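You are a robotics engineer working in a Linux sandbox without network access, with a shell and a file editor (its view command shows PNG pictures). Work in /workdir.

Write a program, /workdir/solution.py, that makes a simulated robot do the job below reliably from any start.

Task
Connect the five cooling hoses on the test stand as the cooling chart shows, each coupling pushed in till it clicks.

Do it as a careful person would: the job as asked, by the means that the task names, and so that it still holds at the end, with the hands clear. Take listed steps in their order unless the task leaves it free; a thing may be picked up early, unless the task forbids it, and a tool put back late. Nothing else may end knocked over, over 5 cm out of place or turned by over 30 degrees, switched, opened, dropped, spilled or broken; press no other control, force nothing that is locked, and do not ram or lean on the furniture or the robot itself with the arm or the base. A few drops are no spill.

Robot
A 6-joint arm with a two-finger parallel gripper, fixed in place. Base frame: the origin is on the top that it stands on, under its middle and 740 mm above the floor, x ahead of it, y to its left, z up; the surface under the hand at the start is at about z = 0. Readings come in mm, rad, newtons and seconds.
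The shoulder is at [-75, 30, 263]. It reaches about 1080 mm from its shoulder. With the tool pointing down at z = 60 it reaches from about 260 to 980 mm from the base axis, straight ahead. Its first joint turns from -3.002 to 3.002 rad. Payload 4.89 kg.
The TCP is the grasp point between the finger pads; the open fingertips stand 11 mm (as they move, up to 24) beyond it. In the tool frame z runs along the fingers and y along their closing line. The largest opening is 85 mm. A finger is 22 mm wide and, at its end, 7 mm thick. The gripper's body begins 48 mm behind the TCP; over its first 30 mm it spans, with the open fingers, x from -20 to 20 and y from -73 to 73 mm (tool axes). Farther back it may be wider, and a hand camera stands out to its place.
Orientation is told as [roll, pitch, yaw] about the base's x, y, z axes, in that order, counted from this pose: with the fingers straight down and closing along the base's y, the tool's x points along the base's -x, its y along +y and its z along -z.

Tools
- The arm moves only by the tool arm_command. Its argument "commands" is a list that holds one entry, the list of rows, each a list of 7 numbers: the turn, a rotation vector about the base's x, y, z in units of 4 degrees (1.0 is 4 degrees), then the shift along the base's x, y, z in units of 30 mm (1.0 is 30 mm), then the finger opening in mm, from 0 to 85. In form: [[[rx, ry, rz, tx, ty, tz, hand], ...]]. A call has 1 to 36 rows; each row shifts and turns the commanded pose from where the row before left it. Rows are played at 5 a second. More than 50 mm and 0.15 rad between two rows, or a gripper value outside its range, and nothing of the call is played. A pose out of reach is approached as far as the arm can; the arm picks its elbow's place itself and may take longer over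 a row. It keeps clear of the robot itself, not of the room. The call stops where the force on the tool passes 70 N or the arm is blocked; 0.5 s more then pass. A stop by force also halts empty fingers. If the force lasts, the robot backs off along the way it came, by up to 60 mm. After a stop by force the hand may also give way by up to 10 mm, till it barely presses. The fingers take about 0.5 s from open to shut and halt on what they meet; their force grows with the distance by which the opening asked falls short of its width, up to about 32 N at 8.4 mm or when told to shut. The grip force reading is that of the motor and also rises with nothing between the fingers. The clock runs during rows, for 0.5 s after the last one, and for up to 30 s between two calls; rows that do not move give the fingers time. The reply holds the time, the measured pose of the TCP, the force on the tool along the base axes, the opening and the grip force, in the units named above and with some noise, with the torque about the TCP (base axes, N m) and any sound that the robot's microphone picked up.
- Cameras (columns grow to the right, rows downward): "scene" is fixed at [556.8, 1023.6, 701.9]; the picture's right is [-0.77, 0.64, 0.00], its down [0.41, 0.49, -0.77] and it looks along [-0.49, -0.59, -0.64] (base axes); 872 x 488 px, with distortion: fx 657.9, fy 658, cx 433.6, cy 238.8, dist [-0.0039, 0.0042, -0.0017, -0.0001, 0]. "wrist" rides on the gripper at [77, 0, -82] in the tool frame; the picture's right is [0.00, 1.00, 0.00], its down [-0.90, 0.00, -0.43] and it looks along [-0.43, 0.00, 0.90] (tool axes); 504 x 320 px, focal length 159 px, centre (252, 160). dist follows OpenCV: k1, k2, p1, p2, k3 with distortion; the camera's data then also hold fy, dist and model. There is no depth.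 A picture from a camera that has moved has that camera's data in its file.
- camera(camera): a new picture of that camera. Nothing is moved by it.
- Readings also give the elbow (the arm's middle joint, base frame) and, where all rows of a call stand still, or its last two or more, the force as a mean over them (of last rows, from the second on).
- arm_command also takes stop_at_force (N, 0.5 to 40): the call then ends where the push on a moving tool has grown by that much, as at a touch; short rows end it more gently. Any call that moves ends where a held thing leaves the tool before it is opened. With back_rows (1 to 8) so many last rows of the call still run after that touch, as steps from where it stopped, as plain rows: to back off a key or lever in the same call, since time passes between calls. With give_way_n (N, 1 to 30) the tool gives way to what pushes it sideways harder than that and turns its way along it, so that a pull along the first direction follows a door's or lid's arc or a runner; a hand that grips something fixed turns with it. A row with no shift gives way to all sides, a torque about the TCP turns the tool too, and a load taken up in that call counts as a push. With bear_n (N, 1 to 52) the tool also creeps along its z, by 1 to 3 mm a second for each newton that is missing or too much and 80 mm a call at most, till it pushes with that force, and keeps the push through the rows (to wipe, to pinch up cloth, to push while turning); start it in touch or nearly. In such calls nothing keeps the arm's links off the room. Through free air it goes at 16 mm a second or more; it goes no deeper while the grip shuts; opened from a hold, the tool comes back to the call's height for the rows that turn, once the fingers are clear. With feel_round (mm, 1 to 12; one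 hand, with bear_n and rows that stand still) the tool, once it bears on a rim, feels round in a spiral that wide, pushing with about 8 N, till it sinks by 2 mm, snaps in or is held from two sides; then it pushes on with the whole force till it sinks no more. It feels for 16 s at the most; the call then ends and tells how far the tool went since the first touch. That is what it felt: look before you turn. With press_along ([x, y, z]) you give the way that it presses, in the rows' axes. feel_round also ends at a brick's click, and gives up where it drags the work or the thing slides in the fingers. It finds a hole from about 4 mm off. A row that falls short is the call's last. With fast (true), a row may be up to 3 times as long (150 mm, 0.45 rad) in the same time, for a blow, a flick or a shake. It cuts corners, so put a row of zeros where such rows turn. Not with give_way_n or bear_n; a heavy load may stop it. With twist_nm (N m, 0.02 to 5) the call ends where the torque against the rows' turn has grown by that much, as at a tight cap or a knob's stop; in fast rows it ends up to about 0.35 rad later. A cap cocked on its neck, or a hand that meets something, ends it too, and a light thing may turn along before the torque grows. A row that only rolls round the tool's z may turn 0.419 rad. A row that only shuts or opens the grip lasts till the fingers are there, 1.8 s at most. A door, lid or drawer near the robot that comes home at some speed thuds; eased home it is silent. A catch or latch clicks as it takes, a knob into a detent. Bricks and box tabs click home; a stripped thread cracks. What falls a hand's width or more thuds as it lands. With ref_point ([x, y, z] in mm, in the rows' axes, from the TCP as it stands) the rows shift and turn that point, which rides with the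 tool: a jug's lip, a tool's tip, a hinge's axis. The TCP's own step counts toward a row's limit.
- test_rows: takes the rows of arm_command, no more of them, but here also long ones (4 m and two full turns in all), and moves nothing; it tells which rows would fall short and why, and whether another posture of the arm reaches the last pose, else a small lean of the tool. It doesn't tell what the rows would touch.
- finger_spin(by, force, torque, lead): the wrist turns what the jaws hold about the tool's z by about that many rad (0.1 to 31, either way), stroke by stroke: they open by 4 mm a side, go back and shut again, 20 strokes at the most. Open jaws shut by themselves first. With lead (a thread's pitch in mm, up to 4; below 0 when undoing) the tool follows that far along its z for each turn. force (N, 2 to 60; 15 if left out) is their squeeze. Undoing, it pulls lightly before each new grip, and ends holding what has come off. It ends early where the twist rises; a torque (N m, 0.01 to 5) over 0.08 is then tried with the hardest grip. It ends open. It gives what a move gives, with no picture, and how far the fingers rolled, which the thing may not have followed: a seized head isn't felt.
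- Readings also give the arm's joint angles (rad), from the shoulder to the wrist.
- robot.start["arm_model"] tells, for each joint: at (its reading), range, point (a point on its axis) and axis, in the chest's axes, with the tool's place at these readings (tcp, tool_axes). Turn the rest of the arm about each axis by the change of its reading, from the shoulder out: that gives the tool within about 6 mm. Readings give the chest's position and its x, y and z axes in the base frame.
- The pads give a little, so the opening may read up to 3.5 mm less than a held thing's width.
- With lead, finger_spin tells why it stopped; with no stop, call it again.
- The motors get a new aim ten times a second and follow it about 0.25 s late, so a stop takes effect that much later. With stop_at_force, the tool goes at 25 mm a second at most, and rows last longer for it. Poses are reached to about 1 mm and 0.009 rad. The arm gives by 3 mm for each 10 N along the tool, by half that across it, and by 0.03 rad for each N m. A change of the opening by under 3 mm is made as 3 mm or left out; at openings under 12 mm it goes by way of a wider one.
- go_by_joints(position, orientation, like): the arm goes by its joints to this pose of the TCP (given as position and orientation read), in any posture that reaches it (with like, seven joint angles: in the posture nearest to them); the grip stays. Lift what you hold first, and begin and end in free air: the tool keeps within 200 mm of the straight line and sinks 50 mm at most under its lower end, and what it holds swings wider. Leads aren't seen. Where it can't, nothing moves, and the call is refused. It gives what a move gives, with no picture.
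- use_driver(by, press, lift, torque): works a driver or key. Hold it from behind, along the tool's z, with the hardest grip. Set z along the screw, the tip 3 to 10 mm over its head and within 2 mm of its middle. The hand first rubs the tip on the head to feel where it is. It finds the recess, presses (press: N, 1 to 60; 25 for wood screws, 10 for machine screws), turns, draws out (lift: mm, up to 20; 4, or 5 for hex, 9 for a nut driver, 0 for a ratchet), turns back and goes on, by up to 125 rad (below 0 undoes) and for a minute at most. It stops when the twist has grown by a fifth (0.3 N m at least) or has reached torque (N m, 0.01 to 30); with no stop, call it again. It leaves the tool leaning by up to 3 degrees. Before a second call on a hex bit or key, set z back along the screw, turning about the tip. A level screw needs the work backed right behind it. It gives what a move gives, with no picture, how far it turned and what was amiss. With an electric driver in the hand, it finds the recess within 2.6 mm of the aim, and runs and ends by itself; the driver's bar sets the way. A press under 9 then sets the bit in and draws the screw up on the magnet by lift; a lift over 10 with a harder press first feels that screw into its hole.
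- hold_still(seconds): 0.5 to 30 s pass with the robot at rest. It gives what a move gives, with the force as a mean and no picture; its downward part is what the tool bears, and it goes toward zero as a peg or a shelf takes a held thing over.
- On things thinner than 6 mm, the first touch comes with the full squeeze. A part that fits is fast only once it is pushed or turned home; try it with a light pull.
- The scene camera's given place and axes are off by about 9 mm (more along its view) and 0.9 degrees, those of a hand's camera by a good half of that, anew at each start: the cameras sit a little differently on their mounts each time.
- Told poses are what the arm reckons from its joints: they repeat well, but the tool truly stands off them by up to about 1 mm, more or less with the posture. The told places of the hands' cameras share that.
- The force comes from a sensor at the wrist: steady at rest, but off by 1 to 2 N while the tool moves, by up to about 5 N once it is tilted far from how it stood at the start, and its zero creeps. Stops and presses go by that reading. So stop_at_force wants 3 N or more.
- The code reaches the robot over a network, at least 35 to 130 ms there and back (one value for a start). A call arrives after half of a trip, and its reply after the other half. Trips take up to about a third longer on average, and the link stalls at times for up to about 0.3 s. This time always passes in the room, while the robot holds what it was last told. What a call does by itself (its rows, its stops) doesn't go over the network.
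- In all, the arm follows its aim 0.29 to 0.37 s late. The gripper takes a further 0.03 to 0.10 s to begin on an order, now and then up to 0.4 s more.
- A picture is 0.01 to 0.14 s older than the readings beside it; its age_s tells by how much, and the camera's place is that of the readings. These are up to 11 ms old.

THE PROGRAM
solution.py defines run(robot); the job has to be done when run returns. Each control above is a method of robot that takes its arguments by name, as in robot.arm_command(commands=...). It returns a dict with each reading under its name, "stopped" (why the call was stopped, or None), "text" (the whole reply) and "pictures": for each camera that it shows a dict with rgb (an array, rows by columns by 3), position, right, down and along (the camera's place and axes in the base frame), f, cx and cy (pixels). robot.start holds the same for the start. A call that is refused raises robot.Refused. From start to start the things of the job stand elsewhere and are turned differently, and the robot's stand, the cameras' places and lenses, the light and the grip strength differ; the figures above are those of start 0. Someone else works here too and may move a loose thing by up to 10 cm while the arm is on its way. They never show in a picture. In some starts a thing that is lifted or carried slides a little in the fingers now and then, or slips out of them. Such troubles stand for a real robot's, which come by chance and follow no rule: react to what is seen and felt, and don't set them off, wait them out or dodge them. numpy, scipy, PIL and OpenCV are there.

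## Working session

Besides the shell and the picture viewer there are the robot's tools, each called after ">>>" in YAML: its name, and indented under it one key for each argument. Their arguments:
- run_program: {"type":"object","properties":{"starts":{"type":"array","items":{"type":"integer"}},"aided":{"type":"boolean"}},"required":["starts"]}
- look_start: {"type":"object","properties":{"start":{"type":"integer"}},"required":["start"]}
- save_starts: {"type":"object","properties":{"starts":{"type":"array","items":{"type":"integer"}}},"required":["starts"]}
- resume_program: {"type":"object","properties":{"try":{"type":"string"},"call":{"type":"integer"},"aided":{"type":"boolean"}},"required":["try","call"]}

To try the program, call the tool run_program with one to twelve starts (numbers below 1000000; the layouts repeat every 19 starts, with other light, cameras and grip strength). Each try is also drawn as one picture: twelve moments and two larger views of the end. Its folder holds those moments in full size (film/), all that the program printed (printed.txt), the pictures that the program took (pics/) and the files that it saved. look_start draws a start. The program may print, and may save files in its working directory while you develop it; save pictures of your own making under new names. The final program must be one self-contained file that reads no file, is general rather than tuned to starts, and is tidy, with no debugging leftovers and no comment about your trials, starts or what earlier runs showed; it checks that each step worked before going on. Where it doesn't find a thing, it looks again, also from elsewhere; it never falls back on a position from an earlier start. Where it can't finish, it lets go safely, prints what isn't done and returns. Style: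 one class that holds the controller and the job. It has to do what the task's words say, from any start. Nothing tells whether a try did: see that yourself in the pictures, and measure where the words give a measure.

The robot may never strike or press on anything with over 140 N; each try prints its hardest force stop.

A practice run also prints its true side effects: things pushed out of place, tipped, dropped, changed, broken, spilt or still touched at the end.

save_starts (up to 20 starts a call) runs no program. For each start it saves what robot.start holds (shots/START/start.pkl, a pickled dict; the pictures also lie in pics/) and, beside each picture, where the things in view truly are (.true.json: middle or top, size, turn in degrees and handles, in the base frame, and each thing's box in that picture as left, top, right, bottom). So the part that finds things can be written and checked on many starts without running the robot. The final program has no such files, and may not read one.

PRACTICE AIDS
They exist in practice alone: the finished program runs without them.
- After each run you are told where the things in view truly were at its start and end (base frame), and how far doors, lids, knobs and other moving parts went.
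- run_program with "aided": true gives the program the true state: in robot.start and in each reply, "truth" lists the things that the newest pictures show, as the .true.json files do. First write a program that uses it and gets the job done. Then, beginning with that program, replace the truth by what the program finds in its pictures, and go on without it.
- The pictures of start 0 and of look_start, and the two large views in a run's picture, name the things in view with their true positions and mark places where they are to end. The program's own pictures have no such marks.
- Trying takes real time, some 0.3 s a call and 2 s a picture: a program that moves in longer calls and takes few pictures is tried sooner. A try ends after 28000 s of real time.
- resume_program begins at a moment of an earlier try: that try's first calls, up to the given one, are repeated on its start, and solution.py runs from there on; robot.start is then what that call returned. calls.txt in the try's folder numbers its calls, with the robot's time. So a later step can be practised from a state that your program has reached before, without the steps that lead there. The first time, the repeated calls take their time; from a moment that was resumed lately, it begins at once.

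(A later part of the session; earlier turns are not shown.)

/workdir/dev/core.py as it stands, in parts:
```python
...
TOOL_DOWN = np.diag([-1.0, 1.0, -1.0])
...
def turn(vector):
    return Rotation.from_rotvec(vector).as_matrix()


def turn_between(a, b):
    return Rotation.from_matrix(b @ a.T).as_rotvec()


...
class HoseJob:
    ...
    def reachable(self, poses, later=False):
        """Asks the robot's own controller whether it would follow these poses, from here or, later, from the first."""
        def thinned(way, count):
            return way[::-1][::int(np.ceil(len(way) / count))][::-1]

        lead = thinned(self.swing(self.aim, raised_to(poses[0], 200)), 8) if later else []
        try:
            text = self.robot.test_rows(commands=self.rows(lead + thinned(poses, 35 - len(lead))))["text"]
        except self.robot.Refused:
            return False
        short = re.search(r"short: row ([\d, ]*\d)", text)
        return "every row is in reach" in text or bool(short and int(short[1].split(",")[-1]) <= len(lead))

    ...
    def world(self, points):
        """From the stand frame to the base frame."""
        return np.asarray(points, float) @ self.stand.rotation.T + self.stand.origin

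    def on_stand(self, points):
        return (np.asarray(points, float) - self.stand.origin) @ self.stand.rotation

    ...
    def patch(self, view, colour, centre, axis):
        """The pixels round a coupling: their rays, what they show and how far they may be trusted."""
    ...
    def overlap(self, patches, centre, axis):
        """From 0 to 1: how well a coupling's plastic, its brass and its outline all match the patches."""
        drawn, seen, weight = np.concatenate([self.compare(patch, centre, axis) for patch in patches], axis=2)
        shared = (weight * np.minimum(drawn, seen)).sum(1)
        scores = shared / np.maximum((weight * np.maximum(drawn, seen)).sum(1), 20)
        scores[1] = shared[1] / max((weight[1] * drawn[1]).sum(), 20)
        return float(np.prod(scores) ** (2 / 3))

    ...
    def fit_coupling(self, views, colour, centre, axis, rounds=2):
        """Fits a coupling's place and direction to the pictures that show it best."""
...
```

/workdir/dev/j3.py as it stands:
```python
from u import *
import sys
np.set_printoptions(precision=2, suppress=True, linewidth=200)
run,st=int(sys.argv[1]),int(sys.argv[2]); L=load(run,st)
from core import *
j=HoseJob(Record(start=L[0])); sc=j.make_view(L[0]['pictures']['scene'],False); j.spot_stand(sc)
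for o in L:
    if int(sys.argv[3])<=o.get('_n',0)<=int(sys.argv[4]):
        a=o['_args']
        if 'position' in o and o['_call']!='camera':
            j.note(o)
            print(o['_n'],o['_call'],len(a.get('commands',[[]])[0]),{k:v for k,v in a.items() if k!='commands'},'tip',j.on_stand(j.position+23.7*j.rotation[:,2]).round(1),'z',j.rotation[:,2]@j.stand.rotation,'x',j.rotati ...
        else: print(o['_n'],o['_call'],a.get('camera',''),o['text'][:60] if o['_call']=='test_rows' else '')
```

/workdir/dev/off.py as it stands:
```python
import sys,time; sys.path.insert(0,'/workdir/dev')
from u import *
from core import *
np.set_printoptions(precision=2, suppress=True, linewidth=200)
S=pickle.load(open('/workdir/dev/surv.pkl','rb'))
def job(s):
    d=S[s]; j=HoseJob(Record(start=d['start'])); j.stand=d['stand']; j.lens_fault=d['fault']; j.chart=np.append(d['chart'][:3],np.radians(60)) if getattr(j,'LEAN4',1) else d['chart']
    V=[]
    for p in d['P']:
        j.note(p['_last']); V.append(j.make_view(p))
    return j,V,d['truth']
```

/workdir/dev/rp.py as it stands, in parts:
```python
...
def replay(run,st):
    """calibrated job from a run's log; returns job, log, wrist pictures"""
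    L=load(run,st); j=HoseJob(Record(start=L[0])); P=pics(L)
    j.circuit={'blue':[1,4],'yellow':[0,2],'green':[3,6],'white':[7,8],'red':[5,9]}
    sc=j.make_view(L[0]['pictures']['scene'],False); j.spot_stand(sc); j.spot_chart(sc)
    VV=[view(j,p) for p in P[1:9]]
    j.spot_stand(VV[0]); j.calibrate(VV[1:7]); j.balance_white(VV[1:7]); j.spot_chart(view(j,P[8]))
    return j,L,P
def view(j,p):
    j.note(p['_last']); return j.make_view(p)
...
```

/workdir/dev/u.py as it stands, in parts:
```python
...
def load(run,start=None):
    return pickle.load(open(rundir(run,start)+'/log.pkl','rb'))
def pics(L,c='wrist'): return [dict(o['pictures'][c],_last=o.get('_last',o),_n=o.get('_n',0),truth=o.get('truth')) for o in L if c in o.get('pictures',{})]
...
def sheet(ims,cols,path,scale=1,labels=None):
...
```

```bash
cd /workdir; export PYTHONPATH=dev:$PYTHONPATH; python3 dev/j3.py 11 13 1 22 | cut -c1-220; python3 - <<'E'
from u import *
L=load(11,13)
for o in L[:20]:
    if o.get('_call')=='arm_command': print(o['_n'], np.round(o['joint angles'],2), o['elbow'], [l for l in o['text'].splitlines() if 'leant' in l])
E
```

```text
1 camera scene 
2 test_rows  every row is in reach
3 arm_command 8 {} tip [326.7 269.1 333. ] z [-0.67  0.   -0.75] x [-0.75 -0.    0.67] F [2.2 0.4 1.2] w 85.1 None
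4 camera wrist 
5 test_rows  every row is in reach
6 test_rows  every row is in reach
7 test_rows  every row is in reach
8 arm_command 10 {} tip [421.6 301.4  74.1] z [-0.85 -0.4  -0.35] x [-0.5   0.37  0.78] F [ 2.3 -0.3  0.9] w 45.1 None
9 arm_command 12 {'stop_at_force': 4} tip [374.8 278.9  55. ] z [-0.84 -0.41 -0.35] x [-0.5   0.37  0.78] F [ 2.9 -0.1  0.5] w 45.1 None
10 arm_command 1 {} tip [374.9 279.1  55.1] z [-0.85 -0.4  -0.35] x [-0.5   0.36  0.79] F [ 2.9 -0.6  1.5] w 3.3 None
11 camera scene 
12 arm_command 20 {'stop_at_force': 25} tip [418.2 222.1  55.5] z [-0.93 -0.13 -0.35] x [-0.37  0.49  0.79] F [ 1.9 -1.   2.6] w 3.3 None
13 camera scene 
14 arm_command 1 {} tip [418.4 222.7  55.2] z [-0.93 -0.13 -0.35] x [-0.37  0.5   0.78] F [2.6 0.2 0.9] w 44.8 None
15 arm_command 4 {} tip [457.4 228.3  71.2] z [-0.93 -0.13 -0.35] x [-0.37  0.5   0.78] F [ 2.2 -0.4  1.4] w 44.8 None
16 test_rows  every row is in reach
17 arm_command 17 {} tip [351.2  76.9 281.3] z [-0.44  0.76 -0.47] x [-0.24  0.41  0.88] F [ 1.4 -0.6  1.1] w 84.7 None
18 camera wrist 
19 test_rows  every row is in reach
20 arm_command 10 {} tip [ 209.2 -207.2  245.6] z [ 0.    0.88 -0.47] x [-0.    0.47  0.88] F [ 0.7 -1.2  1.2] w 84.7 None
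21 camera wrist 
22 test_rows  every row is in reach
3 [-0.11  0.41  0.    1.31  0.99  1.65 -0.09] [227.9, -12.0, 653.1] []
8 [0.09 1.22 0.   0.74 0.77 1.91 0.45] [457.0, 41.9, 409.0] []
9 [0.07 1.11 0.   1.04 0.96 1.94 0.44] [439.3, 32.0, 454.0] []
10 [0.06 1.1  0.   1.04 0.96 1.93 0.43] [438.0, 31.1, 454.1] []
12 [-0.1   1.23  0.    0.76  0.79  1.81  0.48] [460.0, -33.1, 403.1] []
14 [-0.1   1.23  0.    0.77  0.8   1.8   0.49] [460.0, -33.2, 404.1] []
15 [-0.09  1.36  0.    0.44  0.61  1.79  0.5 ] [475.0, -29.8, 351.2] ['the upper arm leant on something, up to 21 N']
17 [-0.69  0.64  0.    1.21  0.8   1.27  0.17] [261.0, -157.0, 603.0] ['the upper arm leant on something, up to 22 N']
```

```bash
cd /workdir; export PYTHONPATH=dev:$PYTHONPATH; python3 dev/j3.py 11 14 60 76 | cut -c1-220; python3 - <<'E'
from u import *
L=load(11,14)
P=[p for p in pics(L) if 55<=p['_n']<=125]
print([p['_n'] for p in P])
sheet([p['rgb'] for p in P],2,'v/a.png',1.6,[p['_n'] for p in P])
for o in L:
    if 64<=o.get('_n',0)<=72: print(o['_n'],o['_call'],list(o.get('pictures',{})), o['text'][:400].replace('\n',' | '))
E
```

```text
60 arm_command 6 {} tip [348.9 176.2  57.5] z [ 0.04  0.03 -1.  ] x [-0.85 -0.53 -0.05] F [-0.1 -0.9 -0.4] w 32.0 None
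61 camera wrist 
62 test_rows  every row is in reach
63 test_rows  every row is in reach
64 arm_command 2 {} tip [350.2 176.3  26.1] z [ 0.06  0.03 -1.  ] x [-0.84 -0.54 -0.07] F [ 0.7  0.2 -0.9] w 32.0 None
65 arm_command 9 {'stop_at_force': 6} tip [352.6 177.4   1.4] z [ 0.06  0.03 -1.  ] x [-0.84 -0.54 -0.07] F [ 0.  -0.4 -0.1] w 32.0 None
66 arm_command 1 {} tip [352.6 177.4   1.6] z [ 0.06  0.04 -1.  ] x [-0.84 -0.54 -0.07] F [ 0.2 -0.7  0. ] w 14.4 None
67 arm_command 6 {} tip [352.3 177.4  41.4] z [ 0.06  0.04 -1.  ] x [-0.84 -0.54 -0.07] F [ 0.4 -0.6 -1.5] w 14.4 None
68 arm_command 36 {} tip [199.1 -67.2 364.3] z [-0.03  0.99 -0.15] x [-0.79  0.07  0.61] F [ 5.1  1.2 -2.9] w 14.8 None
69 arm_command 10 {} tip [ 177.8 -103.8  363.9] z [-0.03  0.99 -0.15] x [-0.79  0.07  0.61] F [ 5.   1.  -3.1] w 14.8 None
70 arm_command 23 {} tip [200.  -75.5 129.2] z [-0.14  0.99 -0.07] x [-0.01  0.07  1.  ] F [ 5.2  1.8 -1.9] w 14.8 None
71 arm_command 10 {} tip [199.8  -0.5  98. ] z [-0.14  0.99 -0.07] x [-0.01  0.07  1.  ] F [ 5.3  1.2 -2.3] w 14.8 None
72 camera wrist 
73 arm_command 3 {} tip [199.8  -0.6  98. ] z [-0.14  0.99 -0.07] x [-0.01  0.07  1.  ] F [ 5.2  1.2 -2.1] w 14.8 None
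74 arm_command 15 {'stop_at_force': 7} tip [200.2  -0.9  76.3] z [-0.14  0.99 -0.07] x [-0.01  0.07  1.  ] F [ 4.9  1.3 -1.3] w 14.8 None
75 arm_command 1 {} tip [200.   -0.8  74.2] z [-0.14  0.99 -0.07] x [-0.01  0.07  1.  ] F [ 5.3  1.4 -2. ] w 14.8 None
76 arm_command 1 {} tip [200.   -1.   72.6] z [-0.14  0.99 -0.07] x [-0.01  0.07  1.  ] F [4.6 1.6 1.4] w 14.8 None
[55, 58, 61, 72]
64 arm_command [] time: 106.3 | position: [537.9, -19.9, 49.7] | orientation: [-0.004, -0.066, 0.569] | force: [0.7, 0.2, -0.9] | torque: [-0.02, 0.09, 0.02] | width: 32.0 | grasp_force: 0.1 | joint angles: [-0.353, 0.454, 0.0, 2.271, 2.766, 1.52, -0.92] | elbow: [236.8, -57.9, 644.9] | joints allow a turn about the tool's z of: [3.84, -2.094] | chest position: [-0.1, -0.0, 263.1] | chest axes: [[1.0, 0.0, 0.0], [0.0, 1.0, 0.0], [0.0, 0
65 arm_command [] time: 108.8 | position: [540.3, -18.8, 25.0] | orientation: [-0.004, -0.066, 0.569] | force: [0.0, -0.4, -0.1] | torque: [0.05, 0.02, 0.0] | width: 32.0 | grasp_force: 0.1 | joint angles: [-0.349, 0.525, 0.0, 2.265, 2.836, 1.52, -0.916] | elbow: [263.1, -66.1, 631.0] | joints allow a turn about the tool's z of: [3.84, -2.094] | chest position: [-0.1, -0.0, 263.1] | chest axes: [[1.0, 0.0, 0.0], [0.0, 1.0, 0.0], [0.0, 0
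66 arm_command [] time: 109.9 | position: [540.3, -19.0, 25.2] | orientation: [0.002, -0.073, 0.569] | force: [0.2, -0.7, 0.0] | mean force: [0.11, -0.71, -0.02] | torque: [0.1, 0.05, 0.02] | width: 14.4 | grasp_force: 42.5 | joint angles: [-0.354, 0.525, 0.0, 2.269, 2.838, 1.511, -0.92] | elbow: [262.0, -66.9, 631.0] | joints allow a turn about the tool's z of: [3.84, -2.094] | chest position: [-0.1, -0.0, 263.1] | chest axes: [[1.0, 0.0
67 arm_command [] time: 111.8 | position: [540.0, -19.0, 65.0] | orientation: [0.002, -0.073, 0.569] | force: [0.4, -0.6, -1.5] | torque: [0.1, 0.07, 0.02] | width: 14.4 | grasp_force: 42.7 | joint angles: [-0.354, 0.412, 0.0, 2.264, 2.719, 1.511, -0.922] | elbow: [222.1, -51.9, 651.9] | joints allow a turn about the tool's z of: [3.84, -2.094] | chest position: [-0.1, -0.0, 263.1] | chest axes: [[1.0, 0.0, 0.0], [0.0, 1.0, 0.0], [0.0, 
68 arm_command [] time: 119.7 | position: [388.9, -286.0, 367.9] | orientation: [1.379, 0.659, -0.087] | force: [5.1, 1.2, -2.9] | torque: [0.27, 0.19, 0.67] | width: 14.8 | grasp_force: 42.4 | joint angles: [-1.218, 0.546, 0.0, 1.342, 0.478, 1.253, -0.852] | elbow: [143.2, -204.9, 626.0] | joints allow a turn about the tool's z of: [3.84, -2.094] | chest position: [-0.1, -0.0, 263.1] | chest axes: [[1.0, -0.0001, 0.0], [0.0001, 1.0, 0.
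69 arm_command [] time: 122.3 | position: [367.7, -322.6, 367.5] | orientation: [1.377, 0.659, -0.087] | force: [5.0, 1.0, -3.1] | mean force: [4.92, 1.1, -3.05] | torque: [0.31, 0.19, 0.65] | width: 14.8 | grasp_force: 42.8 | joint angles: [-1.269, 0.595, 0.0, 1.264, 0.447, 1.304, -0.86] | elbow: [137.9, -225.8, 614.9] | joints allow a turn about the tool's z of: [3.84, -2.094] | chest position: [-0.1, -0.0, 263.1] | chest axes: [[1.0, 0
70 arm_command [] time: 127.6 | position: [392.4, -294.3, 130.9] | orientation: [-0.016, 1.499, -1.447] | force: [5.2, 1.8, -1.9] | torque: [0.23, 0.19, 0.7] | width: 14.8 | grasp_force: 42.5 | joint angles: [-1.178, 0.93, 0.0, 1.398, 0.831, 1.319, 0.019] | elbow: [196.9, -312.1, 517.1] | joints allow a turn about the tool's z of: [2.967, -2.967] | chest position: [-0.1, -0.0, 263.1] | chest axes: [[1.0, 0.0, 0.0], [0.0, 1.0, 0.0], [0.0
71 arm_command [] time: 130.3 | position: [392.2, -219.3, 99.7] | orientation: [-0.014, 1.499, -1.445] | force: [5.3, 1.2, -2.3] | torque: [0.3, 0.19, 0.68] | width: 14.8 | grasp_force: 43.2 | joint angles: [-1.127, 0.887, 0.0, 1.614, 1.005, 1.269, 0.023] | elbow: [208.1, -295.1, 531.0] | joints allow a turn about the tool's z of: [2.967, -2.967] | chest position: [-0.1, -0.0, 263.1] | chest axes: [[1.0, 0.0, 0.0], [0.0, 1.0, 0.0], [0.0
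72 camera ['wrist'] taken
```

View /workdir/v/a.png

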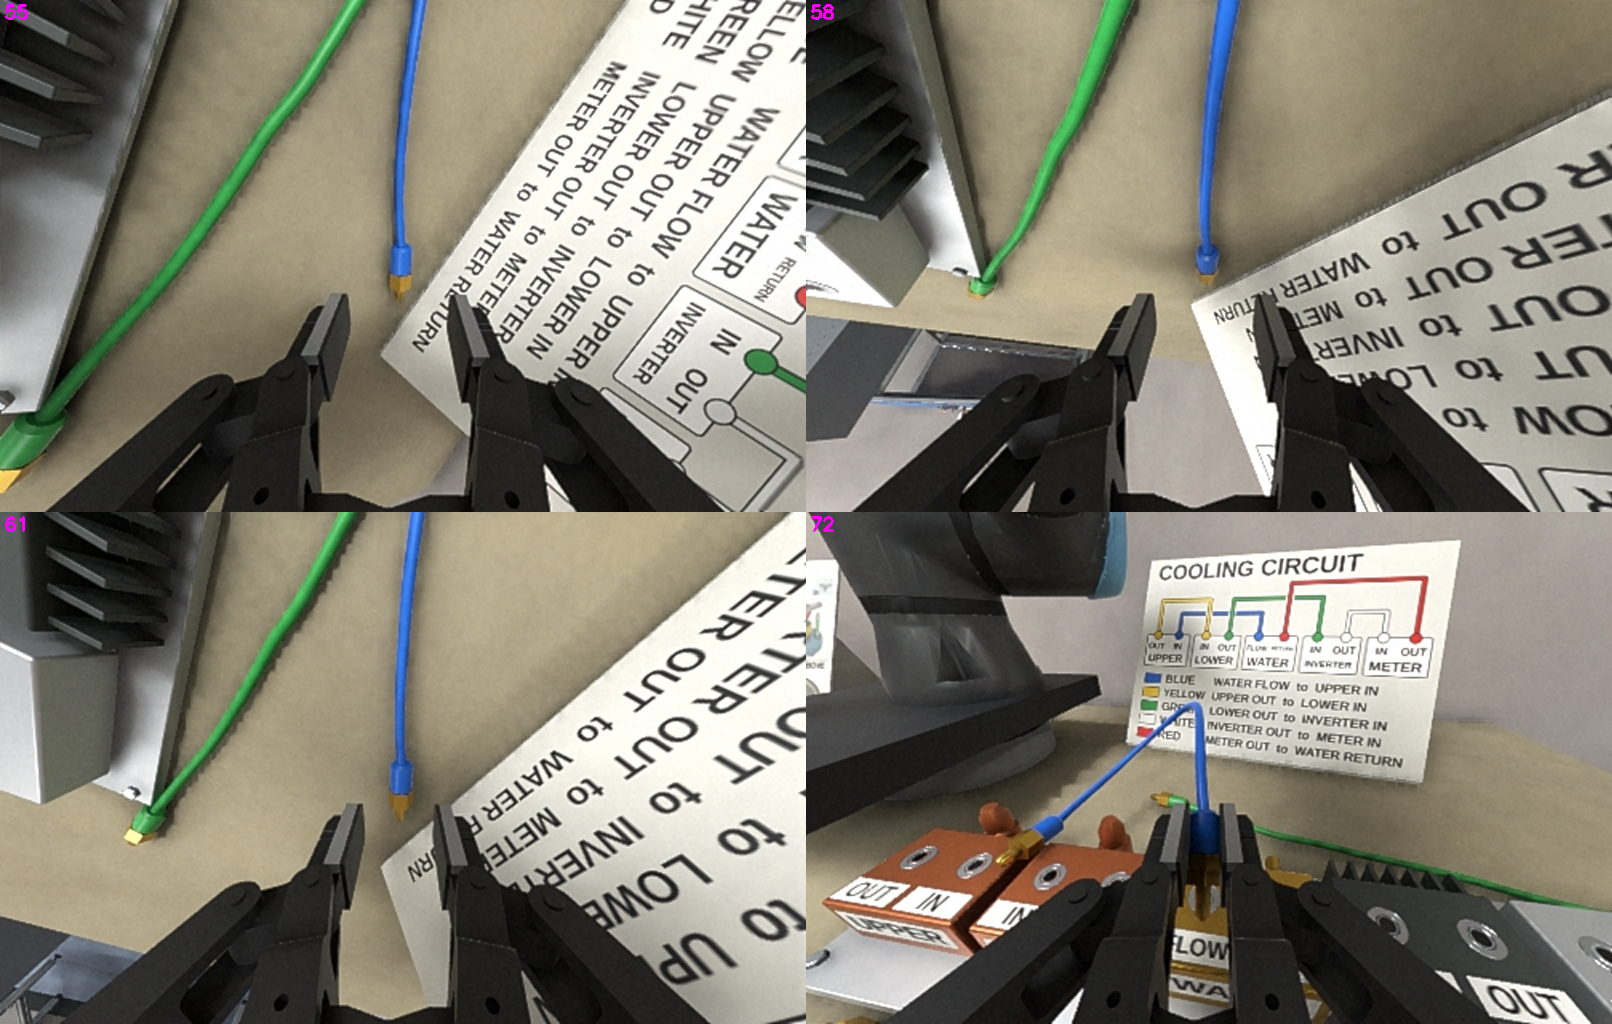

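View /workdir/runs/011_start14/film/02_151s.png

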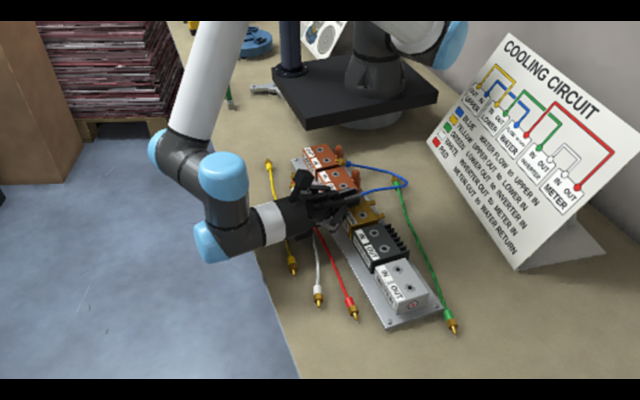

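```bash
cd /workdir; export PYTHONPATH=dev:$PYTHONPATH; python3 dev/j3.py 11 4 141 147 | cut -c1-200;  python3 dev/j3.py 11 4 169 175 | cut -c1-200; python3 dev/j3.py 11 4 635 641 | cut -c1-200; echo; python3 dev/j3.py 11 16 138 144 | cut -c1-200; python3 dev/j3.py 11 16 166 172 | cut -c1-200; echo; python3 dev/j3.py 11 18 150 156 | cut -c1-200; echo; python3 dev/j3.py 11 0 53 59 | cut -c1-200; echo; python3 dev/j3.py 11 6 914 934 | cut -c1-200
python3 - <<'E'
from u import *
for st,ns in ((0,(57,58)),(6,(931,932))):
    L=load(11,st)
    for o in L:
        if o.get('_n') in ns: print(st,o['_n'],o['text'].replace('\n',' | ')[:900]); print()
E
```

```text
141 test_rows  every row is in reach
142 arm_command 25 {} tip [368.4  70.7  74.2] z [-0.46 -0.32 -0.83] x [-0.89  0.14  0.44] F [ 1.4  0.1 -1.2] w 0.0 None
143 arm_command 1 {} tip [346.9  55.   34.2] z [-0.45 -0.31 -0.84] x [-0.89  0.14  0.43] F [ 1.4 -0.3 -1.3] w 0.0 None
144 arm_command 9 {'stop_at_force': 5} tip [337.3  48.5  16.7] z [-0.45 -0.31 -0.84] x [-0.89  0.14  0.43] F [ 1.4 -0.2 -1. ] w 0.0 None
145 arm_command 7 {'stop_at_force': 14} tip [336.6  73.5  16.5] z [-0.45 -0.31 -0.84] x [-0.89  0.14  0.43] F [ 1.4 -0.8 -1.5] w 0.0 None
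146 camera scene 
147 arm_command 3 {} tip [368.   95.8  75. ] z [-0.45 -0.32 -0.83] x [-0.89  0.14  0.43] F [ 0.9 -0.4 -1.6] w 0.0 None
169 test_rows  every row is in reach
170 arm_command 25 {} tip [369.7  71.3  78.7] z [-0.45 -0.32 -0.84] x [-0.89  0.13  0.43] F [ 1.   0.1 -0.9] w 0.0 None
171 arm_command 1 {} tip [348.6  55.9  39.7] z [-0.45 -0.32 -0.83] x [-0.89  0.13  0.43] F [ 0.9 -0.2 -1. ] w 0.0 None
172 arm_command 9 {'stop_at_force': 5} tip [338.7  49.   22. ] z [-0.45 -0.32 -0.84] x [-0.89  0.13  0.43] F [ 1.6 -0.3 -0.8] w 0.0 None
173 arm_command 7 {'stop_at_force': 14} tip [337.7  74.2  21.5] z [-0.45 -0.32 -0.84] x [-0.89  0.13  0.43] F [ 1.  -0.3 -1. ] w 0.0 None
174 camera scene 
175 arm_command 3 {} tip [369.6  96.6  79.8] z [-0.45 -0.32 -0.84] x [-0.89  0.13  0.43] F [ 0.8 -0.5 -1.8] w 0.0 None
635 test_rows  every row is in reach
636 arm_command 17 {} tip [374.8  64.6  78.5] z [ 0.   -0.34 -0.94] x [-0.02  0.94 -0.34] F [-0.7 -1.   0.5] w 0.0 None
637 arm_command 2 {} tip [376.1  48.1  32.9] z [ 0.   -0.34 -0.94] x [-0.02  0.94 -0.34] F [-0.9 -1.1  0.6] w 0.0 None
638 arm_command 9 {'stop_at_force': 5} tip [375.3  40.7  12.7] z [ 0.   -0.34 -0.94] x [-0.02  0.94 -0.34] F [-0.6 -0.8  0.9] w 0.0 None
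639 arm_command 7 {'stop_at_force': 14} tip [374.4  65.6  12.8] z [ 0.   -0.34 -0.94] x [-0.02  0.94 -0.34] F [-0.5 -1.4  0. ] w 0.0 None
640 camera scene 
641 arm_command 3 {} tip [374.6  89.9  78.1] z [ 0.01 -0.34 -0.94] x [-0.02  0.94 -0.34] F [-0.6 -1.6 -0.4] w 0.0 None

138 test_rows  every row is in reach
139 arm_command 6 {} tip [108.9  96.   70.6] z [ 0.32  0.58 -0.75] x [-0.38  0.81  0.45] F [1.6 0.2 1. ] w 0.0 None
140 arm_command 2 {} tip [124.4 123.4  33.9] z [ 0.32  0.58 -0.75] x [-0.38  0.8   0.45] F [ 1.2 -0.1  1.5] w 0.0 None
141 arm_command 9 {'stop_at_force': 5} tip [131.1 136.2  17.9] z [ 0.32  0.58 -0.75] x [-0.38  0.81  0.45] F [1.1 0.  1.1] w 0.0 None
142 arm_command 7 {'stop_at_force': 14} tip [132.5 130.8  19. ] z [ 0.32  0.58 -0.74] x [-0.38  0.8   0.46] F [0.9 2.6 5.2] w 0.0 stopped in row 5: the force on the tool changed by as much as was aske
143 camera scene 
144 arm_command 3 {} tip [109.8  88.9  70.7] z [ 0.32  0.57 -0.75] x [-0.38  0.81  0.45] F [2.1 0.  0.3] w 0.0 None
166 test_rows  every row is in reach
167 arm_command 27 {} tip [475.9  98.   79.7] z [-0.31  0.27 -0.91] x [ 0.95 -0.02 -0.33] F [0.4 0.2 1.9] w 0.0 None
168 arm_command 2 {} tip [461.  111.1  35.7] z [-0.31  0.27 -0.91] x [ 0.95 -0.02 -0.33] F [0.3 1.1 1.1] w 0.0 None
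169 arm_command 9 {'stop_at_force': 5} tip [453.8 117.3  15.8] z [-0.31  0.27 -0.91] x [ 0.95 -0.02 -0.33] F [-0.2  0.9  1.3] w 0.0 None
170 arm_command 15 {'stop_at_force': 14} tip [467.9 115.4  16.6] z [-0.31  0.27 -0.91] x [ 0.95 -0.02 -0.33] F [0.1 1.5 0.8] w 0.0 stopped in row 6: the force on the tool changed by as much as was ask
171 camera scene 
172 arm_command 3 {} tip [488.8  96.9  79.3] z [-0.3   0.27 -0.91] x [ 0.95 -0.02 -0.32] F [-0.1  0.7  1. ] w 0.0 None

150 test_rows  every row is in reach
151 arm_command 15 {} tip [391.3  62.9  75.2] z [-0.46 -0.29 -0.84] x [-0.13  0.96 -0.27] F [ 1.1 -1.1  2.9] w 0.0 None
152 arm_command 1 {} tip [368.9  48.7  35.4] z [-0.46 -0.29 -0.84] x [-0.13  0.96 -0.27] F [ 1.  -1.3  2.3] w 0.0 None
153 arm_command 9 {'stop_at_force': 5} tip [358.8  42.3  16.7] z [-0.46 -0.29 -0.84] x [-0.13  0.96 -0.27] F [ 1.  -1.5  2.6] w 0.0 None
154 arm_command 9 {'stop_at_force': 14} tip [359.1  55.5  20.6] z [-0.47 -0.3  -0.83] x [-0.13  0.95 -0.27] F [ 1.7 -1.2  3.6] w 0.0 stopped in row 6: the force on the tool changed by as much as was a
155 camera scene 
156 arm_command 3 {} tip [391.7  76.6  78.2] z [-0.46 -0.3  -0.83] x [-0.13  0.95 -0.27] F [ 0.9 -1.6  2. ] w 0.0 None

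53 arm_command 3 {} tip [131.7 103.3  72.4] z [ 0.17  0.3  -0.94] x [-0.47 -0.81 -0.34] F [ 0.4  0.3 -0.1] w 0.0 None
54 test_rows  every row is in reach
55 arm_command 36 {} tip [ 74.3  35.5 195. ] z [ 0.15  0.87 -0.47] x [0.69 0.24 0.68] F [ 2.7 -3.1  0. ] w 85.1 None
56 arm_command 11 {} tip [ 55.7  14.9 230.2] z [ 0.01  0.95 -0.31] x [0.   0.31 0.95] F [ 3.4 -3.8 -0.7] w 85.1 None
57 arm_command 36 {} tip [114.9  80.7 112.7] z [ 0.26  0.51 -0.82] x [ 0.41 -0.83 -0.39] F [ 0.2 -1.3  0.4] w 85.1 None
58 arm_command 12 {} tip [132.2 102.9  72.7] z [ 0.17  0.3  -0.94] x [-0.47 -0.81 -0.35] F [ 0.1 -0.5  0.5] w 85.1 None
59 camera scene 

914 test_rows  every row is in reach
915 arm_command 31 {} tip [491.2  44.1  75.6] z [ 0.04  0.34 -0.94] x [-0.11 -0.93 -0.34] F [ 0.6 -1.7  0.4] w 0.0 None
916 arm_command 1 {} tip [493.2  59.6  31.3] z [ 0.04  0.34 -0.94] x [-0.11 -0.93 -0.34] F [ 1.1 -1.5  0.7] w 0.0 None
917 arm_command 9 {'stop_at_force': 5} tip [494.3  63.8  20.6] z [ 0.04  0.34 -0.94] x [-0.11 -0.93 -0.34] F [ 0.8 -1.9  0.9] w 0.0 None
918 arm_command 9 {'stop_at_force': 14} tip [490.2  29.1  20.3] z [ 0.04  0.34 -0.94] x [-0.11 -0.93 -0.34] F [ 0.7 -0.4  0.4] w 0.0 None
919 camera scene 
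920 arm_command 3 {} tip [487.5   5.4  86.1] z [ 0.04  0.34 -0.94] x [-0.11 -0.93 -0.34] F [ 0.2 -1.6 -0.4] w 0.0 None
921 test_rows  would fall short: row 2 (row 2: the arm would meet the robot
922 test_rows  would fall short: row 2 (row 2: the arm would meet the robot
923 test_rows  would fall short: row 2, 3, 4 (row 2: the arm would meet the
924 test_rows  would fall short: row 2, 3, 4, 5, 6 (row 2: the arm would me
925 test_rows  would fall short: row 1, 2, 3, 4, 5, 6, 7 (row 1: the arm wo
926 test_rows  would fall short: row 1, 2, 3, 4, 5, 6, 7, 8, 9, 10, 11 (row
927 test_rows  would fall short: row 1, 2, 3, 4, 5, 6, 7, 8, 9 (row 1: the 
928 test_rows  would fall short: row 1, 2, 3, 4, 5, 6, 7, 8, 9, 10, 11, 12,
929 test_rows  would fall short: row 1, 2, 3, 4, 5, 6, 7, 8, 9, 10, 11, 12 
930 test_rows  every row is in reach
931 arm_command 29 {} tip [ 90.1  30.6 307.5] z [-0.01  0.88 -0.47] x [-0.    0.47  0.88] F [ 2.  -2.2 -0.8] w 85.2 None
932 arm_command 30 {} tip [487.8   5.   85.5] z [ 0.04  0.34 -0.94] x [-0.11 -0.93 -0.34] F [ 0.4 -1.6  0.4] w 85.2 None
933 camera scene 
934 test_rows  would fall short: row 2 (row 2: the arm would meet the robot
0 57 time: 126.7 | position: [246.6, 431.9, 132.1] | orientation: [-0.476, -0.401, -0.317] | force: [-1.1, 0.8, 0.4] | torque: [-0.06, -0.11, 0.04] | width: 85.1 | grasp_force: 0.0 | joint angles: [1.093, 0.464, 0.0, 1.864, 1.876, 2.0, 1.609] | elbow: [142.0, 172.0, 643.0] | joints allow a turn about the tool's z of: [1.396, -4.538] | chest position: [-0.0, -0.1, 263.0] | chest axes: [[1.0, 0.0, 0.0], [0.0, 1.0, 0.0], [0.0, 0.0, 1.0]]

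0 58 time: 129.9 | position: [252.5, 399.0, 94.9] | orientation: [0.004, -0.353, -1.306] | force: [-0.4, 0.3, 0.5] | torque: [-0.02, -0.06, 0.0] | width: 85.1 | grasp_force: 0.1 | joint angles: [0.963, 0.379, 0.0, 2.117, 2.267, 1.841, 2.299] | elbow: [144.0, 132.9, 657.9] | joints allow a turn about the tool's z of: [0.698, -5.236] | chest position: [-0.0, -0.1, 263.0] | chest axes: [[1.0, 0.0, 0.0], [0.0, 1.0, 0.0], [0.0, 0.0, 1.0]]

6 931 time: 841.1 | position: [238.2, 495.9, 318.6] | orientation: [-0.006, 1.084, 2.351] | force: [-3.0, 0.2, -0.8] | torque: [-0.02, -0.26, 0.23] | width: 85.2 | grasp_force: 0.1 | joint angles: [1.321, 0.476, 0.0, 1.457, 1.169, 2.435, -0.667] | elbow: [101.9, 191.1, 641.0] | joints allow a turn about the tool's z of: [3.665, -2.269] | chest position: [-0.1, 0.1, 263.0] | chest axes: [[1.0, 0.0, 0.0], [0.0, 1.0, 0.0], [0.0, 0.0, 1.0]]

6 932 time: 847.8 | position: [-53.5, 227.0, 107.8] | orientation: [-0.002, -0.347, -0.908] | force: [-1.4, 0.8, 0.4] | torque: [-0.06, -0.18, 0.05] | width: 85.2 | grasp_force: 0.1 | joint angles: [1.67, -0.024, 0.0, 2.564, 2.241, 1.752, 2.606] | elbow: [54.1, -10.9, 688.0] | joints allow a turn about the tool's z of: [0.349, -5.585] | chest position: [-0.1, 0.1, 263.0] | chest axes: [[1.0, 0.0, 0.0], [0.0, 1.0, 0.0], [0.0, 0.0, 1.0]]
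```

```bash
cd /workdir; export PYTHONPATH=dev:$PYTHONPATH; cat > dev/h1.py <<'E'
from u import *
import re,sys
out=[]
for d in sorted(glob.glob('/workdir/runs/011_start*')):
    st=int(d.split('start')[1]); L=pickle.load(open(d+'/log.pkl','rb')); N={o.get('_n',0):o for o in L}
    last=None
    for l in open(d+'/dbg.txt'):
        m=re.match(r'\[(\d+)\|\d+\] (\w+) (.*)',l)
        if not m: continue
        if m[2]=='close': colour=m[3].split()[0]
        if m[2]=='taken': last=[float(x) for x in m[3].split()[:6]]
        if m[2]=='hover':
            o=N[int(m[1])]
            out.append(dict(st=st,n=int(m[1]),colour=colour,slant=last[2],depth=last[3],line=m[3],pic=o['pictures']['wrist'],last=o['_last'],truth=o.get('truth')))
pickle.dump(out,open('/workdir/dev/hovers.pkl','wb')); print(len(out))
sel=[o for o in out if o['st'] in (14,16,6)][:24]
sheet([o['pic']['rgb'][130:270,212:292] for o in sel],8,'v/a.png',2.5,['%d %s %d'%(o['st'],o['line'].split()[-1][:-1],o['slant']) for o in sel])
E
python3 dev/h1.py; python3 - <<'E'
from u import *
from core import *
np.set_printoptions(precision=3, suppress=True, linewidth=200)
for st,ns in ((0,(55,56)),(6,(931,))):
    L=load(11,st)
    for o in L:
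        if o.get('_n') in ns: print(st,o['_n'],o['text'].replace('\n',' | ')[:260]); print(np.array(o['_args']['commands'][0])[-4:])
E
```

```text
109
0 55 time: 115.8 | position: [235.0, 496.7, 206.1] | orientation: [-0.88, 0.749, 1.134] | force: [-4.1, 0.2, 0.0] | torque: [-0.03, -0.29, 0.32] | width: 85.1 | grasp_force: 0.2 | joint angles: [1.295, 0.656, 0.0, 1.461, 1.251, 2.335, 0.162] | elbow: [124.0, 252.0,
[[-0.681  0.559  0.711 -0.018  0.089  0.103 85.   ]
 [-0.681  0.559  0.711 -0.018  0.089  0.103 85.   ]
 [-0.705  0.56   0.689 -0.018  0.089  0.103 85.   ]
 [-0.705  0.56   0.689 -0.018  0.089  0.103 85.   ]]
0 56 time: 118.7 | position: [229.7, 523.3, 237.6] | orientation: [-0.003, 1.253, 2.351] | force: [-5.1, 0.3, -0.7] | torque: [-0.12, -0.32, 0.39] | width: 85.1 | grasp_force: 0.2 | joint angles: [1.363, 0.709, 0.0, 1.358, 1.037, 2.489, -0.445] | elbow: [110.2, 272
[[-0.803  0.54   0.599 -0.018  0.089  0.103 85.   ]
 [-0.827  0.529  0.576 -0.018  0.089  0.103 85.   ]
 [-0.827  0.529  0.576 -0.018  0.089  0.103 85.   ]
 [ 0.    -0.    -0.     0.     0.     0.    85.   ]]
6 931 time: 841.1 | position: [238.2, 495.9, 318.6] | orientation: [-0.006, 1.084, 2.351] | force: [-3.0, 0.2, -0.8] | torque: [-0.02, -0.26, 0.23] | width: 85.2 | grasp_force: 0.1 | joint angles: [1.321, 0.476, 0.0, 1.457, 1.169, 2.435, -0.667] | elbow: [101.9, 191
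[[-1.296  0.81   0.924  0.345  0.32   0.249 85.   ]
 [-1.313  0.831  0.894  0.345  0.32   0.249 85.   ]
 [-1.329  0.851  0.863  0.345  0.32   0.249 85.   ]
 [-0.    -0.    -0.     0.     0.     0.    85.   ]]
```

View /workdir/v/a.png

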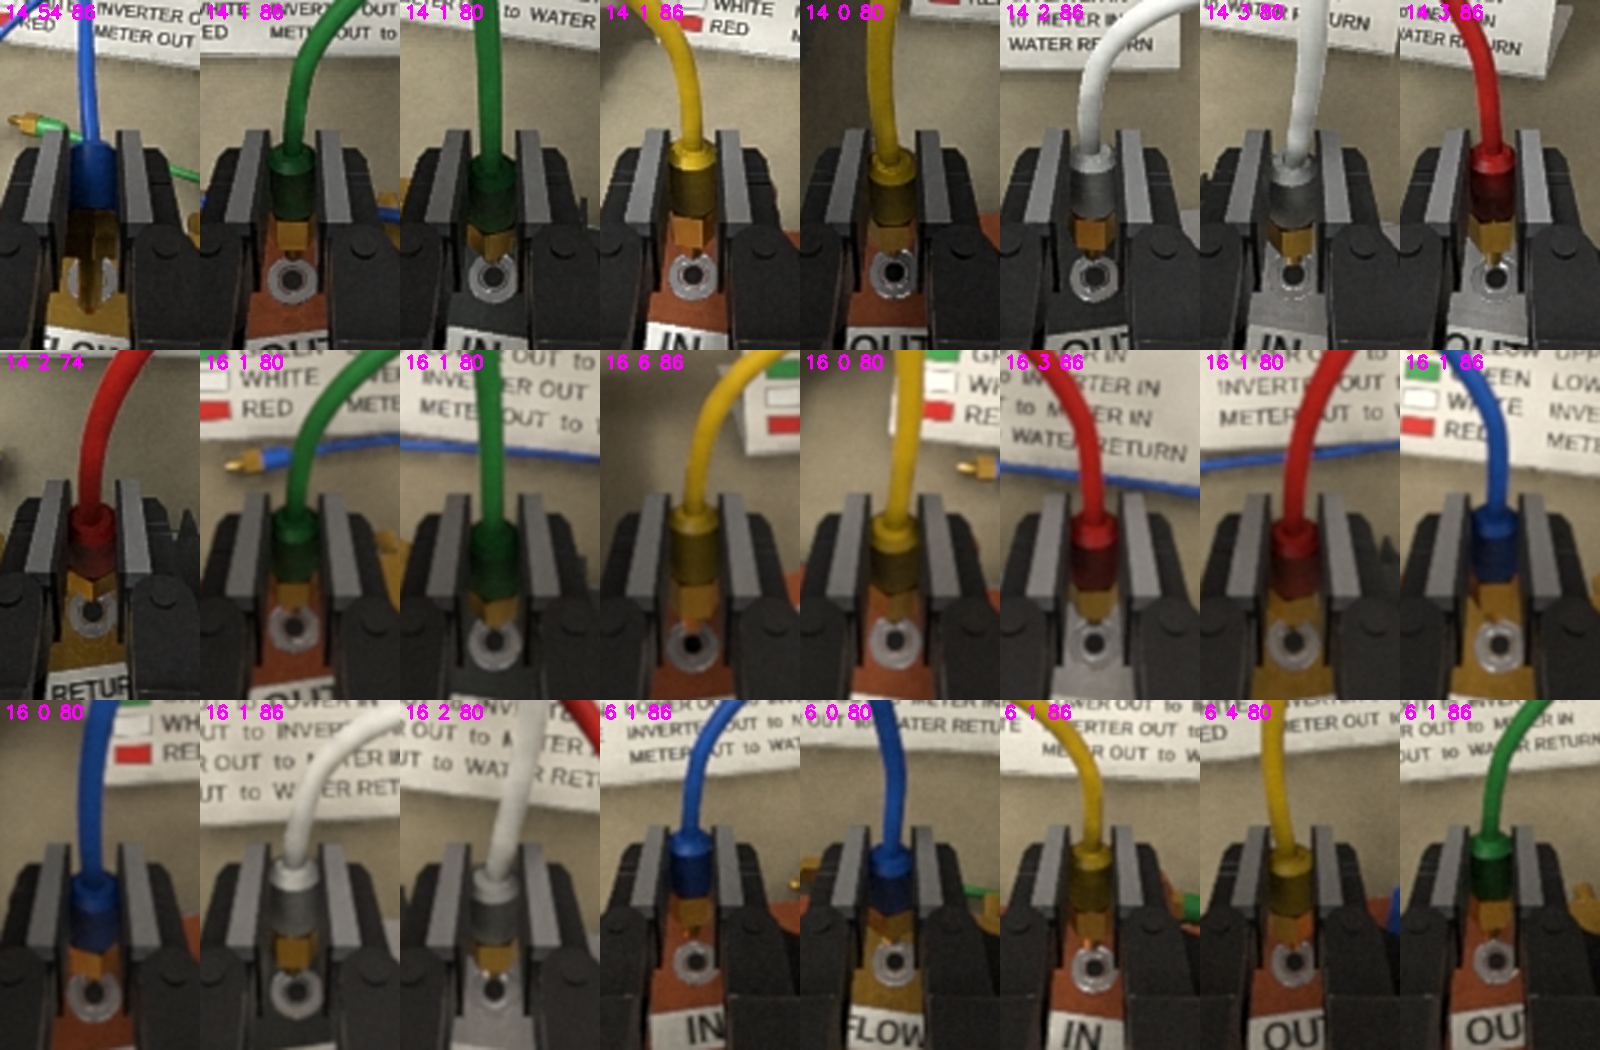

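```bash
cd /workdir; export PYTHONPATH=dev:$PYTHONPATH; cat dev/rp.py; python3 - <<'E'
from u import *
L=load(11,4)
P=[p for p in pics(L) if 469<=p['_n']<=492]
print([p['_n'] for p in P])
sheet([p['rgb'] for p in P[-4:]],2,'v/a.png',1.6,[p['_n'] for p in P[-4:]])
E
```

```text
from off import *
def replay(run,st):
    """calibrated job from a run's log; returns job, log, wrist pictures"""
    L=load(run,st); j=HoseJob(Record(start=L[0])); P=pics(L)
    j.circuit={'blue':[1,4],'yellow':[0,2],'green':[3,6],'white':[7,8],'red':[5,9]}
    sc=j.make_view(L[0]['pictures']['scene'],False); j.spot_stand(sc); j.spot_chart(sc)
    VV=[view(j,p) for p in P[1:9]]
    j.spot_stand(VV[0]); j.calibrate(VV[1:7]); j.balance_white(VV[1:7]); j.spot_chart(view(j,P[8]))
    return j,L,P
def view(j,p):
    j.note(p['_last']); return j.make_view(p)
CC={'blue':(0,80,255),'yellow':(255,230,0),'green':(0,200,0),'white':(255,255,255),'red':(255,0,0)}
def plan(j,k=.7):
    im=np.full((int(620*k),int(820*k),3),60,np.uint8); f=lambda p:(int((p[0]+180)*k),int((360-p[1])*k))
    for p in j.on_stand(j.fixtures[:,:3]): cv2.circle(im,f(p),0,(110,110,110),-1)
    for c,pts in j.lines.items():
        for p in j.on_stand(pts): cv2.circle(im,f(p),1,CC[c],-1)
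    for e in j.ends: cv2.line(im,f(j.on_stand(e.centre-9*e.axis)),f(j.on_stand(e.centre+35*e.axis)),(255,0,255),2)
    return im
[474, 477, 480, 483, 486, 489, 492]
```

View /workdir/v/a.png

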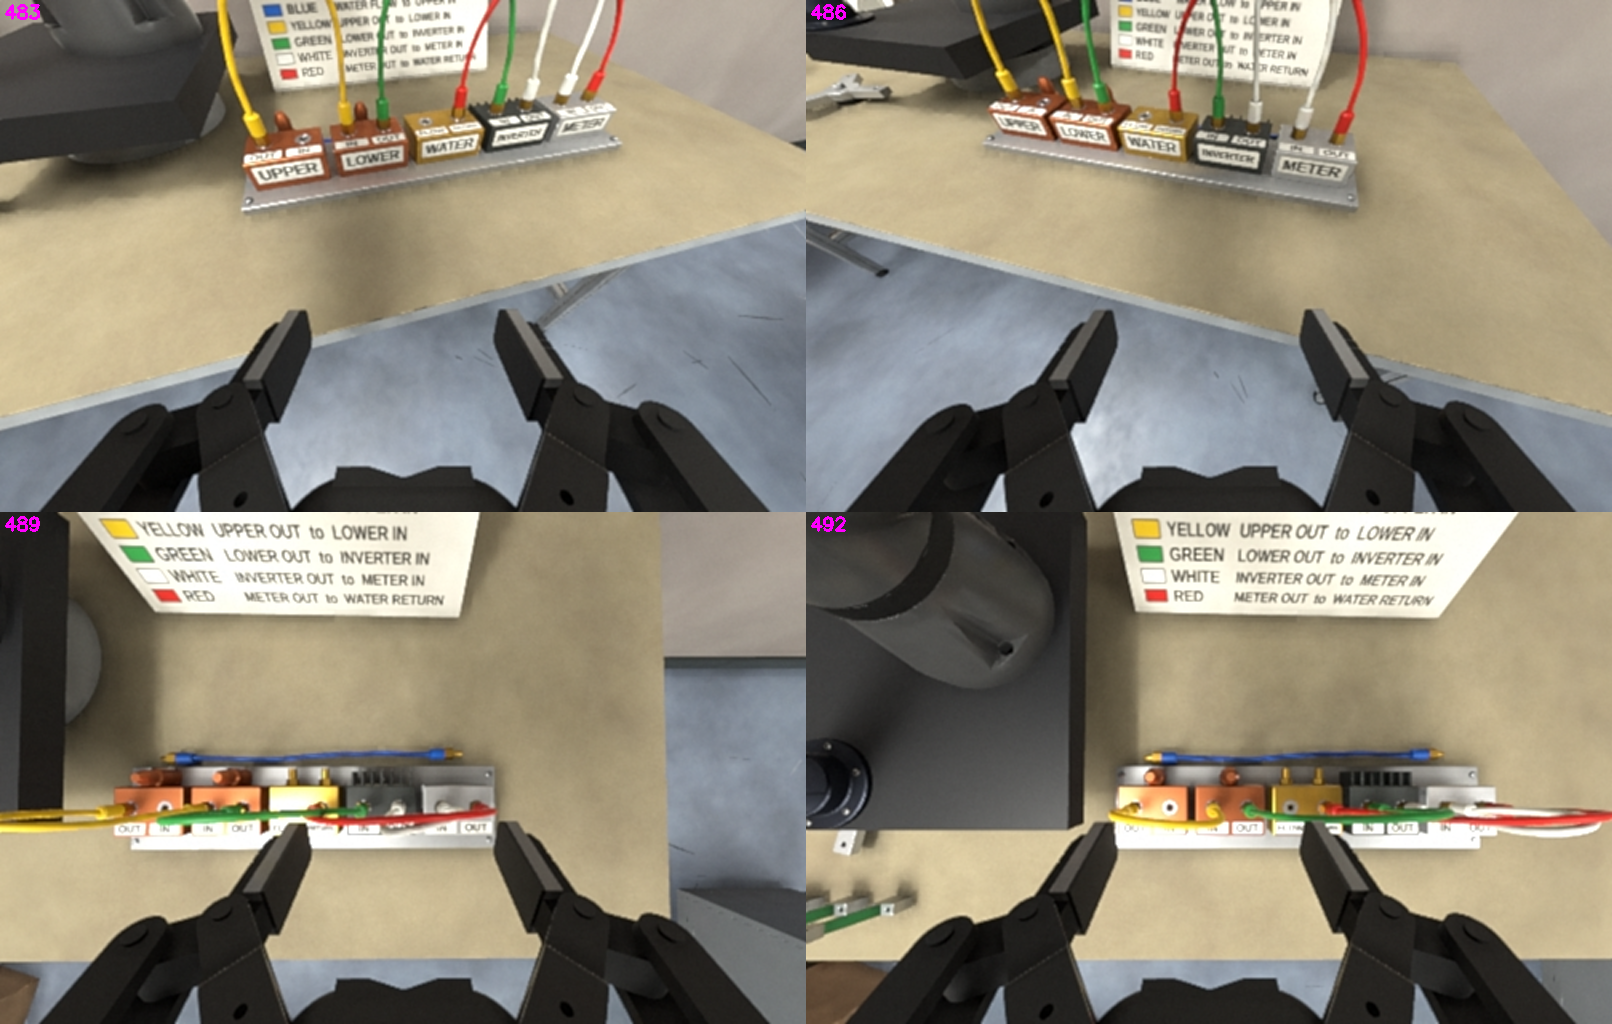

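```bash
cd /workdir; export PYTHONPATH=dev:$PYTHONPATH; cat dev/off.py; python3 - <<'E'
from rp import *
j,L,P=replay(11,4)
j.plugged={k:c for c in ('green','yellow','red','white') for k in j.circuit[c]}
for rng in ((477,492),(495,514),(516,545),(547,600)):
    V=[view(j,p) for p in P if rng[0]<=p['_n']<=rng[1]]; ns=[p['_n'] for p in P if rng[0]<=p['_n']<=rng[1]]
    for c,a in (((374,67,7),(1,0,0)),((36,62,7),(-1,0,0))):
        c=j.world(c); a=j.stand.rotation@a
        e=j.fit_coupling(V,'blue',c,a)
        ps=[(n,j.patch(v,'blue',e.centre,e.axis)) for n,v in zip(ns,V)]
        print(j.on_stand(e.centre).round(),round(e.score,2),[(n,round(float(p.blur),1),len(p.rays),round(j.overlap([p],e.centre,e.axis),2)) for n,p in ps if p])
E
```

```text
import sys,time; sys.path.insert(0,'/workdir/dev')
from u import *
from core import *
np.set_printoptions(precision=2, suppress=True, linewidth=200)
S=pickle.load(open('/workdir/dev/surv.pkl','rb'))
def job(s):
    d=S[s]; j=HoseJob(Record(start=d['start'])); j.stand=d['stand']; j.lens_fault=d['fault']; j.chart=np.append(d['chart'][:3],np.radians(60)) if getattr(j,'LEAN4',1) else d['chart']
    V=[]
    for p in d['P']:
        j.note(p['_last']); V.append(j.make_view(p))
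    return j,V,d['truth']
[374.  68.   7.] 0.28 [(477, 2.0, 480, 0.19), (480, 2.0, 350, 0.02), (489, 2.6, 329, 0.58), (492, 2.6, 394, 0.47)]
[36. 62.  7.] 0.36 [(477, 2.0, 301, 0.08), (480, 2.0, 207, 0.0), (489, 2.6, 398, 0.55), (492, 2.6, 351, 0.61)]
[374.  68.   7.] 0.28 [(496, 2.6, 32, 0.0), (499, 2.0, 465, 0.16), (502, 2.0, 334, 0.01), (511, 2.6, 340, 0.55), (514, 2.6, 396, 0.47)]
[37. 62.  7.] 0.32 [(496, 2.6, 110, 0.0), (499, 2.0, 303, 0.08), (502, 2.0, 197, 0.0), (511, 2.6, 404, 0.6), (514, 2.6, 345, 0.5)]
[374.  67.   7.] 0.32 [(518, 2.6, 30, 0.0), (521, 2.0, 463, 0.17), (524, 2.0, 317, 0.01), (533, 2.6, 334, 0.55), (536, 2.6, 390, 0.53), (542, 1.7, 653, 0.28), (545, 1.8, 722, 0.6)]
[40. 59.  7.] 0.05 [(518, 2.6, 109, 0.0), (521, 2.0, 253, 0.06), (524, 2.0, 196, 0.0), (533, 2.6, 404, 0.3), (536, 2.6, 348, 0.29), (539, 1.9, 145, 0.0), (542, 2.3, 128, 0.01), (545, 2.4, 79, 0.0)]
[373.  65.   7.] 0.05 [(549, 2.6, 47, 0.0), (552, 2.0, 376, 0.1), (555, 2.0, 270, 0.0), (564, 2.6, 333, 0.24), (567, 2.6, 391, 0.21), (597, 2.2, 145, 0.02), (600, 1.8, 349, 0.0)]
[35. 62.  7.] 0.08 [(549, 2.6, 85, 0.0), (552, 2.0, 287, 0.07), (555, 2.0, 200, 0.0), (564, 2.6, 404, 0.54), (567, 2.6, 339, 0.6), (594, 2.1, 57, 0.0), (597, 1.7, 320, 0.05)]
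```

```bash
cd /workdir; export PYTHONPATH=dev:$PYTHONPATH; python3 - <<'E'
from u import *
from core import *
np.set_printoptions(precision=3, suppress=True, linewidth=200)
for st,ns in ((0,(50,58)),(6,(915,932))):
    L=load(11,st); p=None
    for o in L:
        if ns[0]<=o.get('_n',0)<=ns[1] and o['_call']=='arm_command':
            P=np.array(o['position']); R=Rotation.from_euler('xyz',o['orientation']).as_matrix()@TOOL_DOWN
            if p is not None:
                for row in o['_args']['commands'][0]:
                    p=p+30*np.array(row[3:6]); r=turn(np.radians(4)*np.array(row[:3]))@r
                print(st,o['_n'],P-p,turn_between(r,R),o['stopped'],[l for l in o['text'].splitlines() if l.split(':')[0] not in ('time','position','orientation','force','torque','width','grasp_force','joint angles','elbow','chest position','chest axes','mean force') and 'joints allow' not in l])
            else: p,r=P,R
E
```

```text
0 51 [ 0.291  0.128 -0.2  ] [-0.     0.002 -0.001] None []
0 53 [ 0.693 -0.032 -0.056] [ 0. -0.  0.] None []
0 55 [ 2.389  1.96  -0.298] [-0.005  0.003  0.004] None []
0 56 [2.588 1.975 0.191] [0.001 0.    0.001] None []
0 57 [0.792 0.965 0.13 ] [-0.005  0.     0.001] None []
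0 58 [ 0.093 -0.032  0.144] [-0.002 -0.001  0.001] None []
6 916 [-0.255  0.515  0.459] [ 0.001 -0.     0.001] None []
6 917 [-2.441  2.945 10.331] [ 0.001 -0.001  0.001] None []
6 918 [-2.289  2.968 10.031] [ 0.001 -0.001  0.001] None []
6 920 [-2.208  2.855 10.075] [ 0.001 -0.001  0.001] None []
6 931 [-0.944  3.044 10.987] [-0.002 -0.001  0.002] None []
6 932 [-2.608  2.955  9.475] [0.    0.004 0.   ] None []
```

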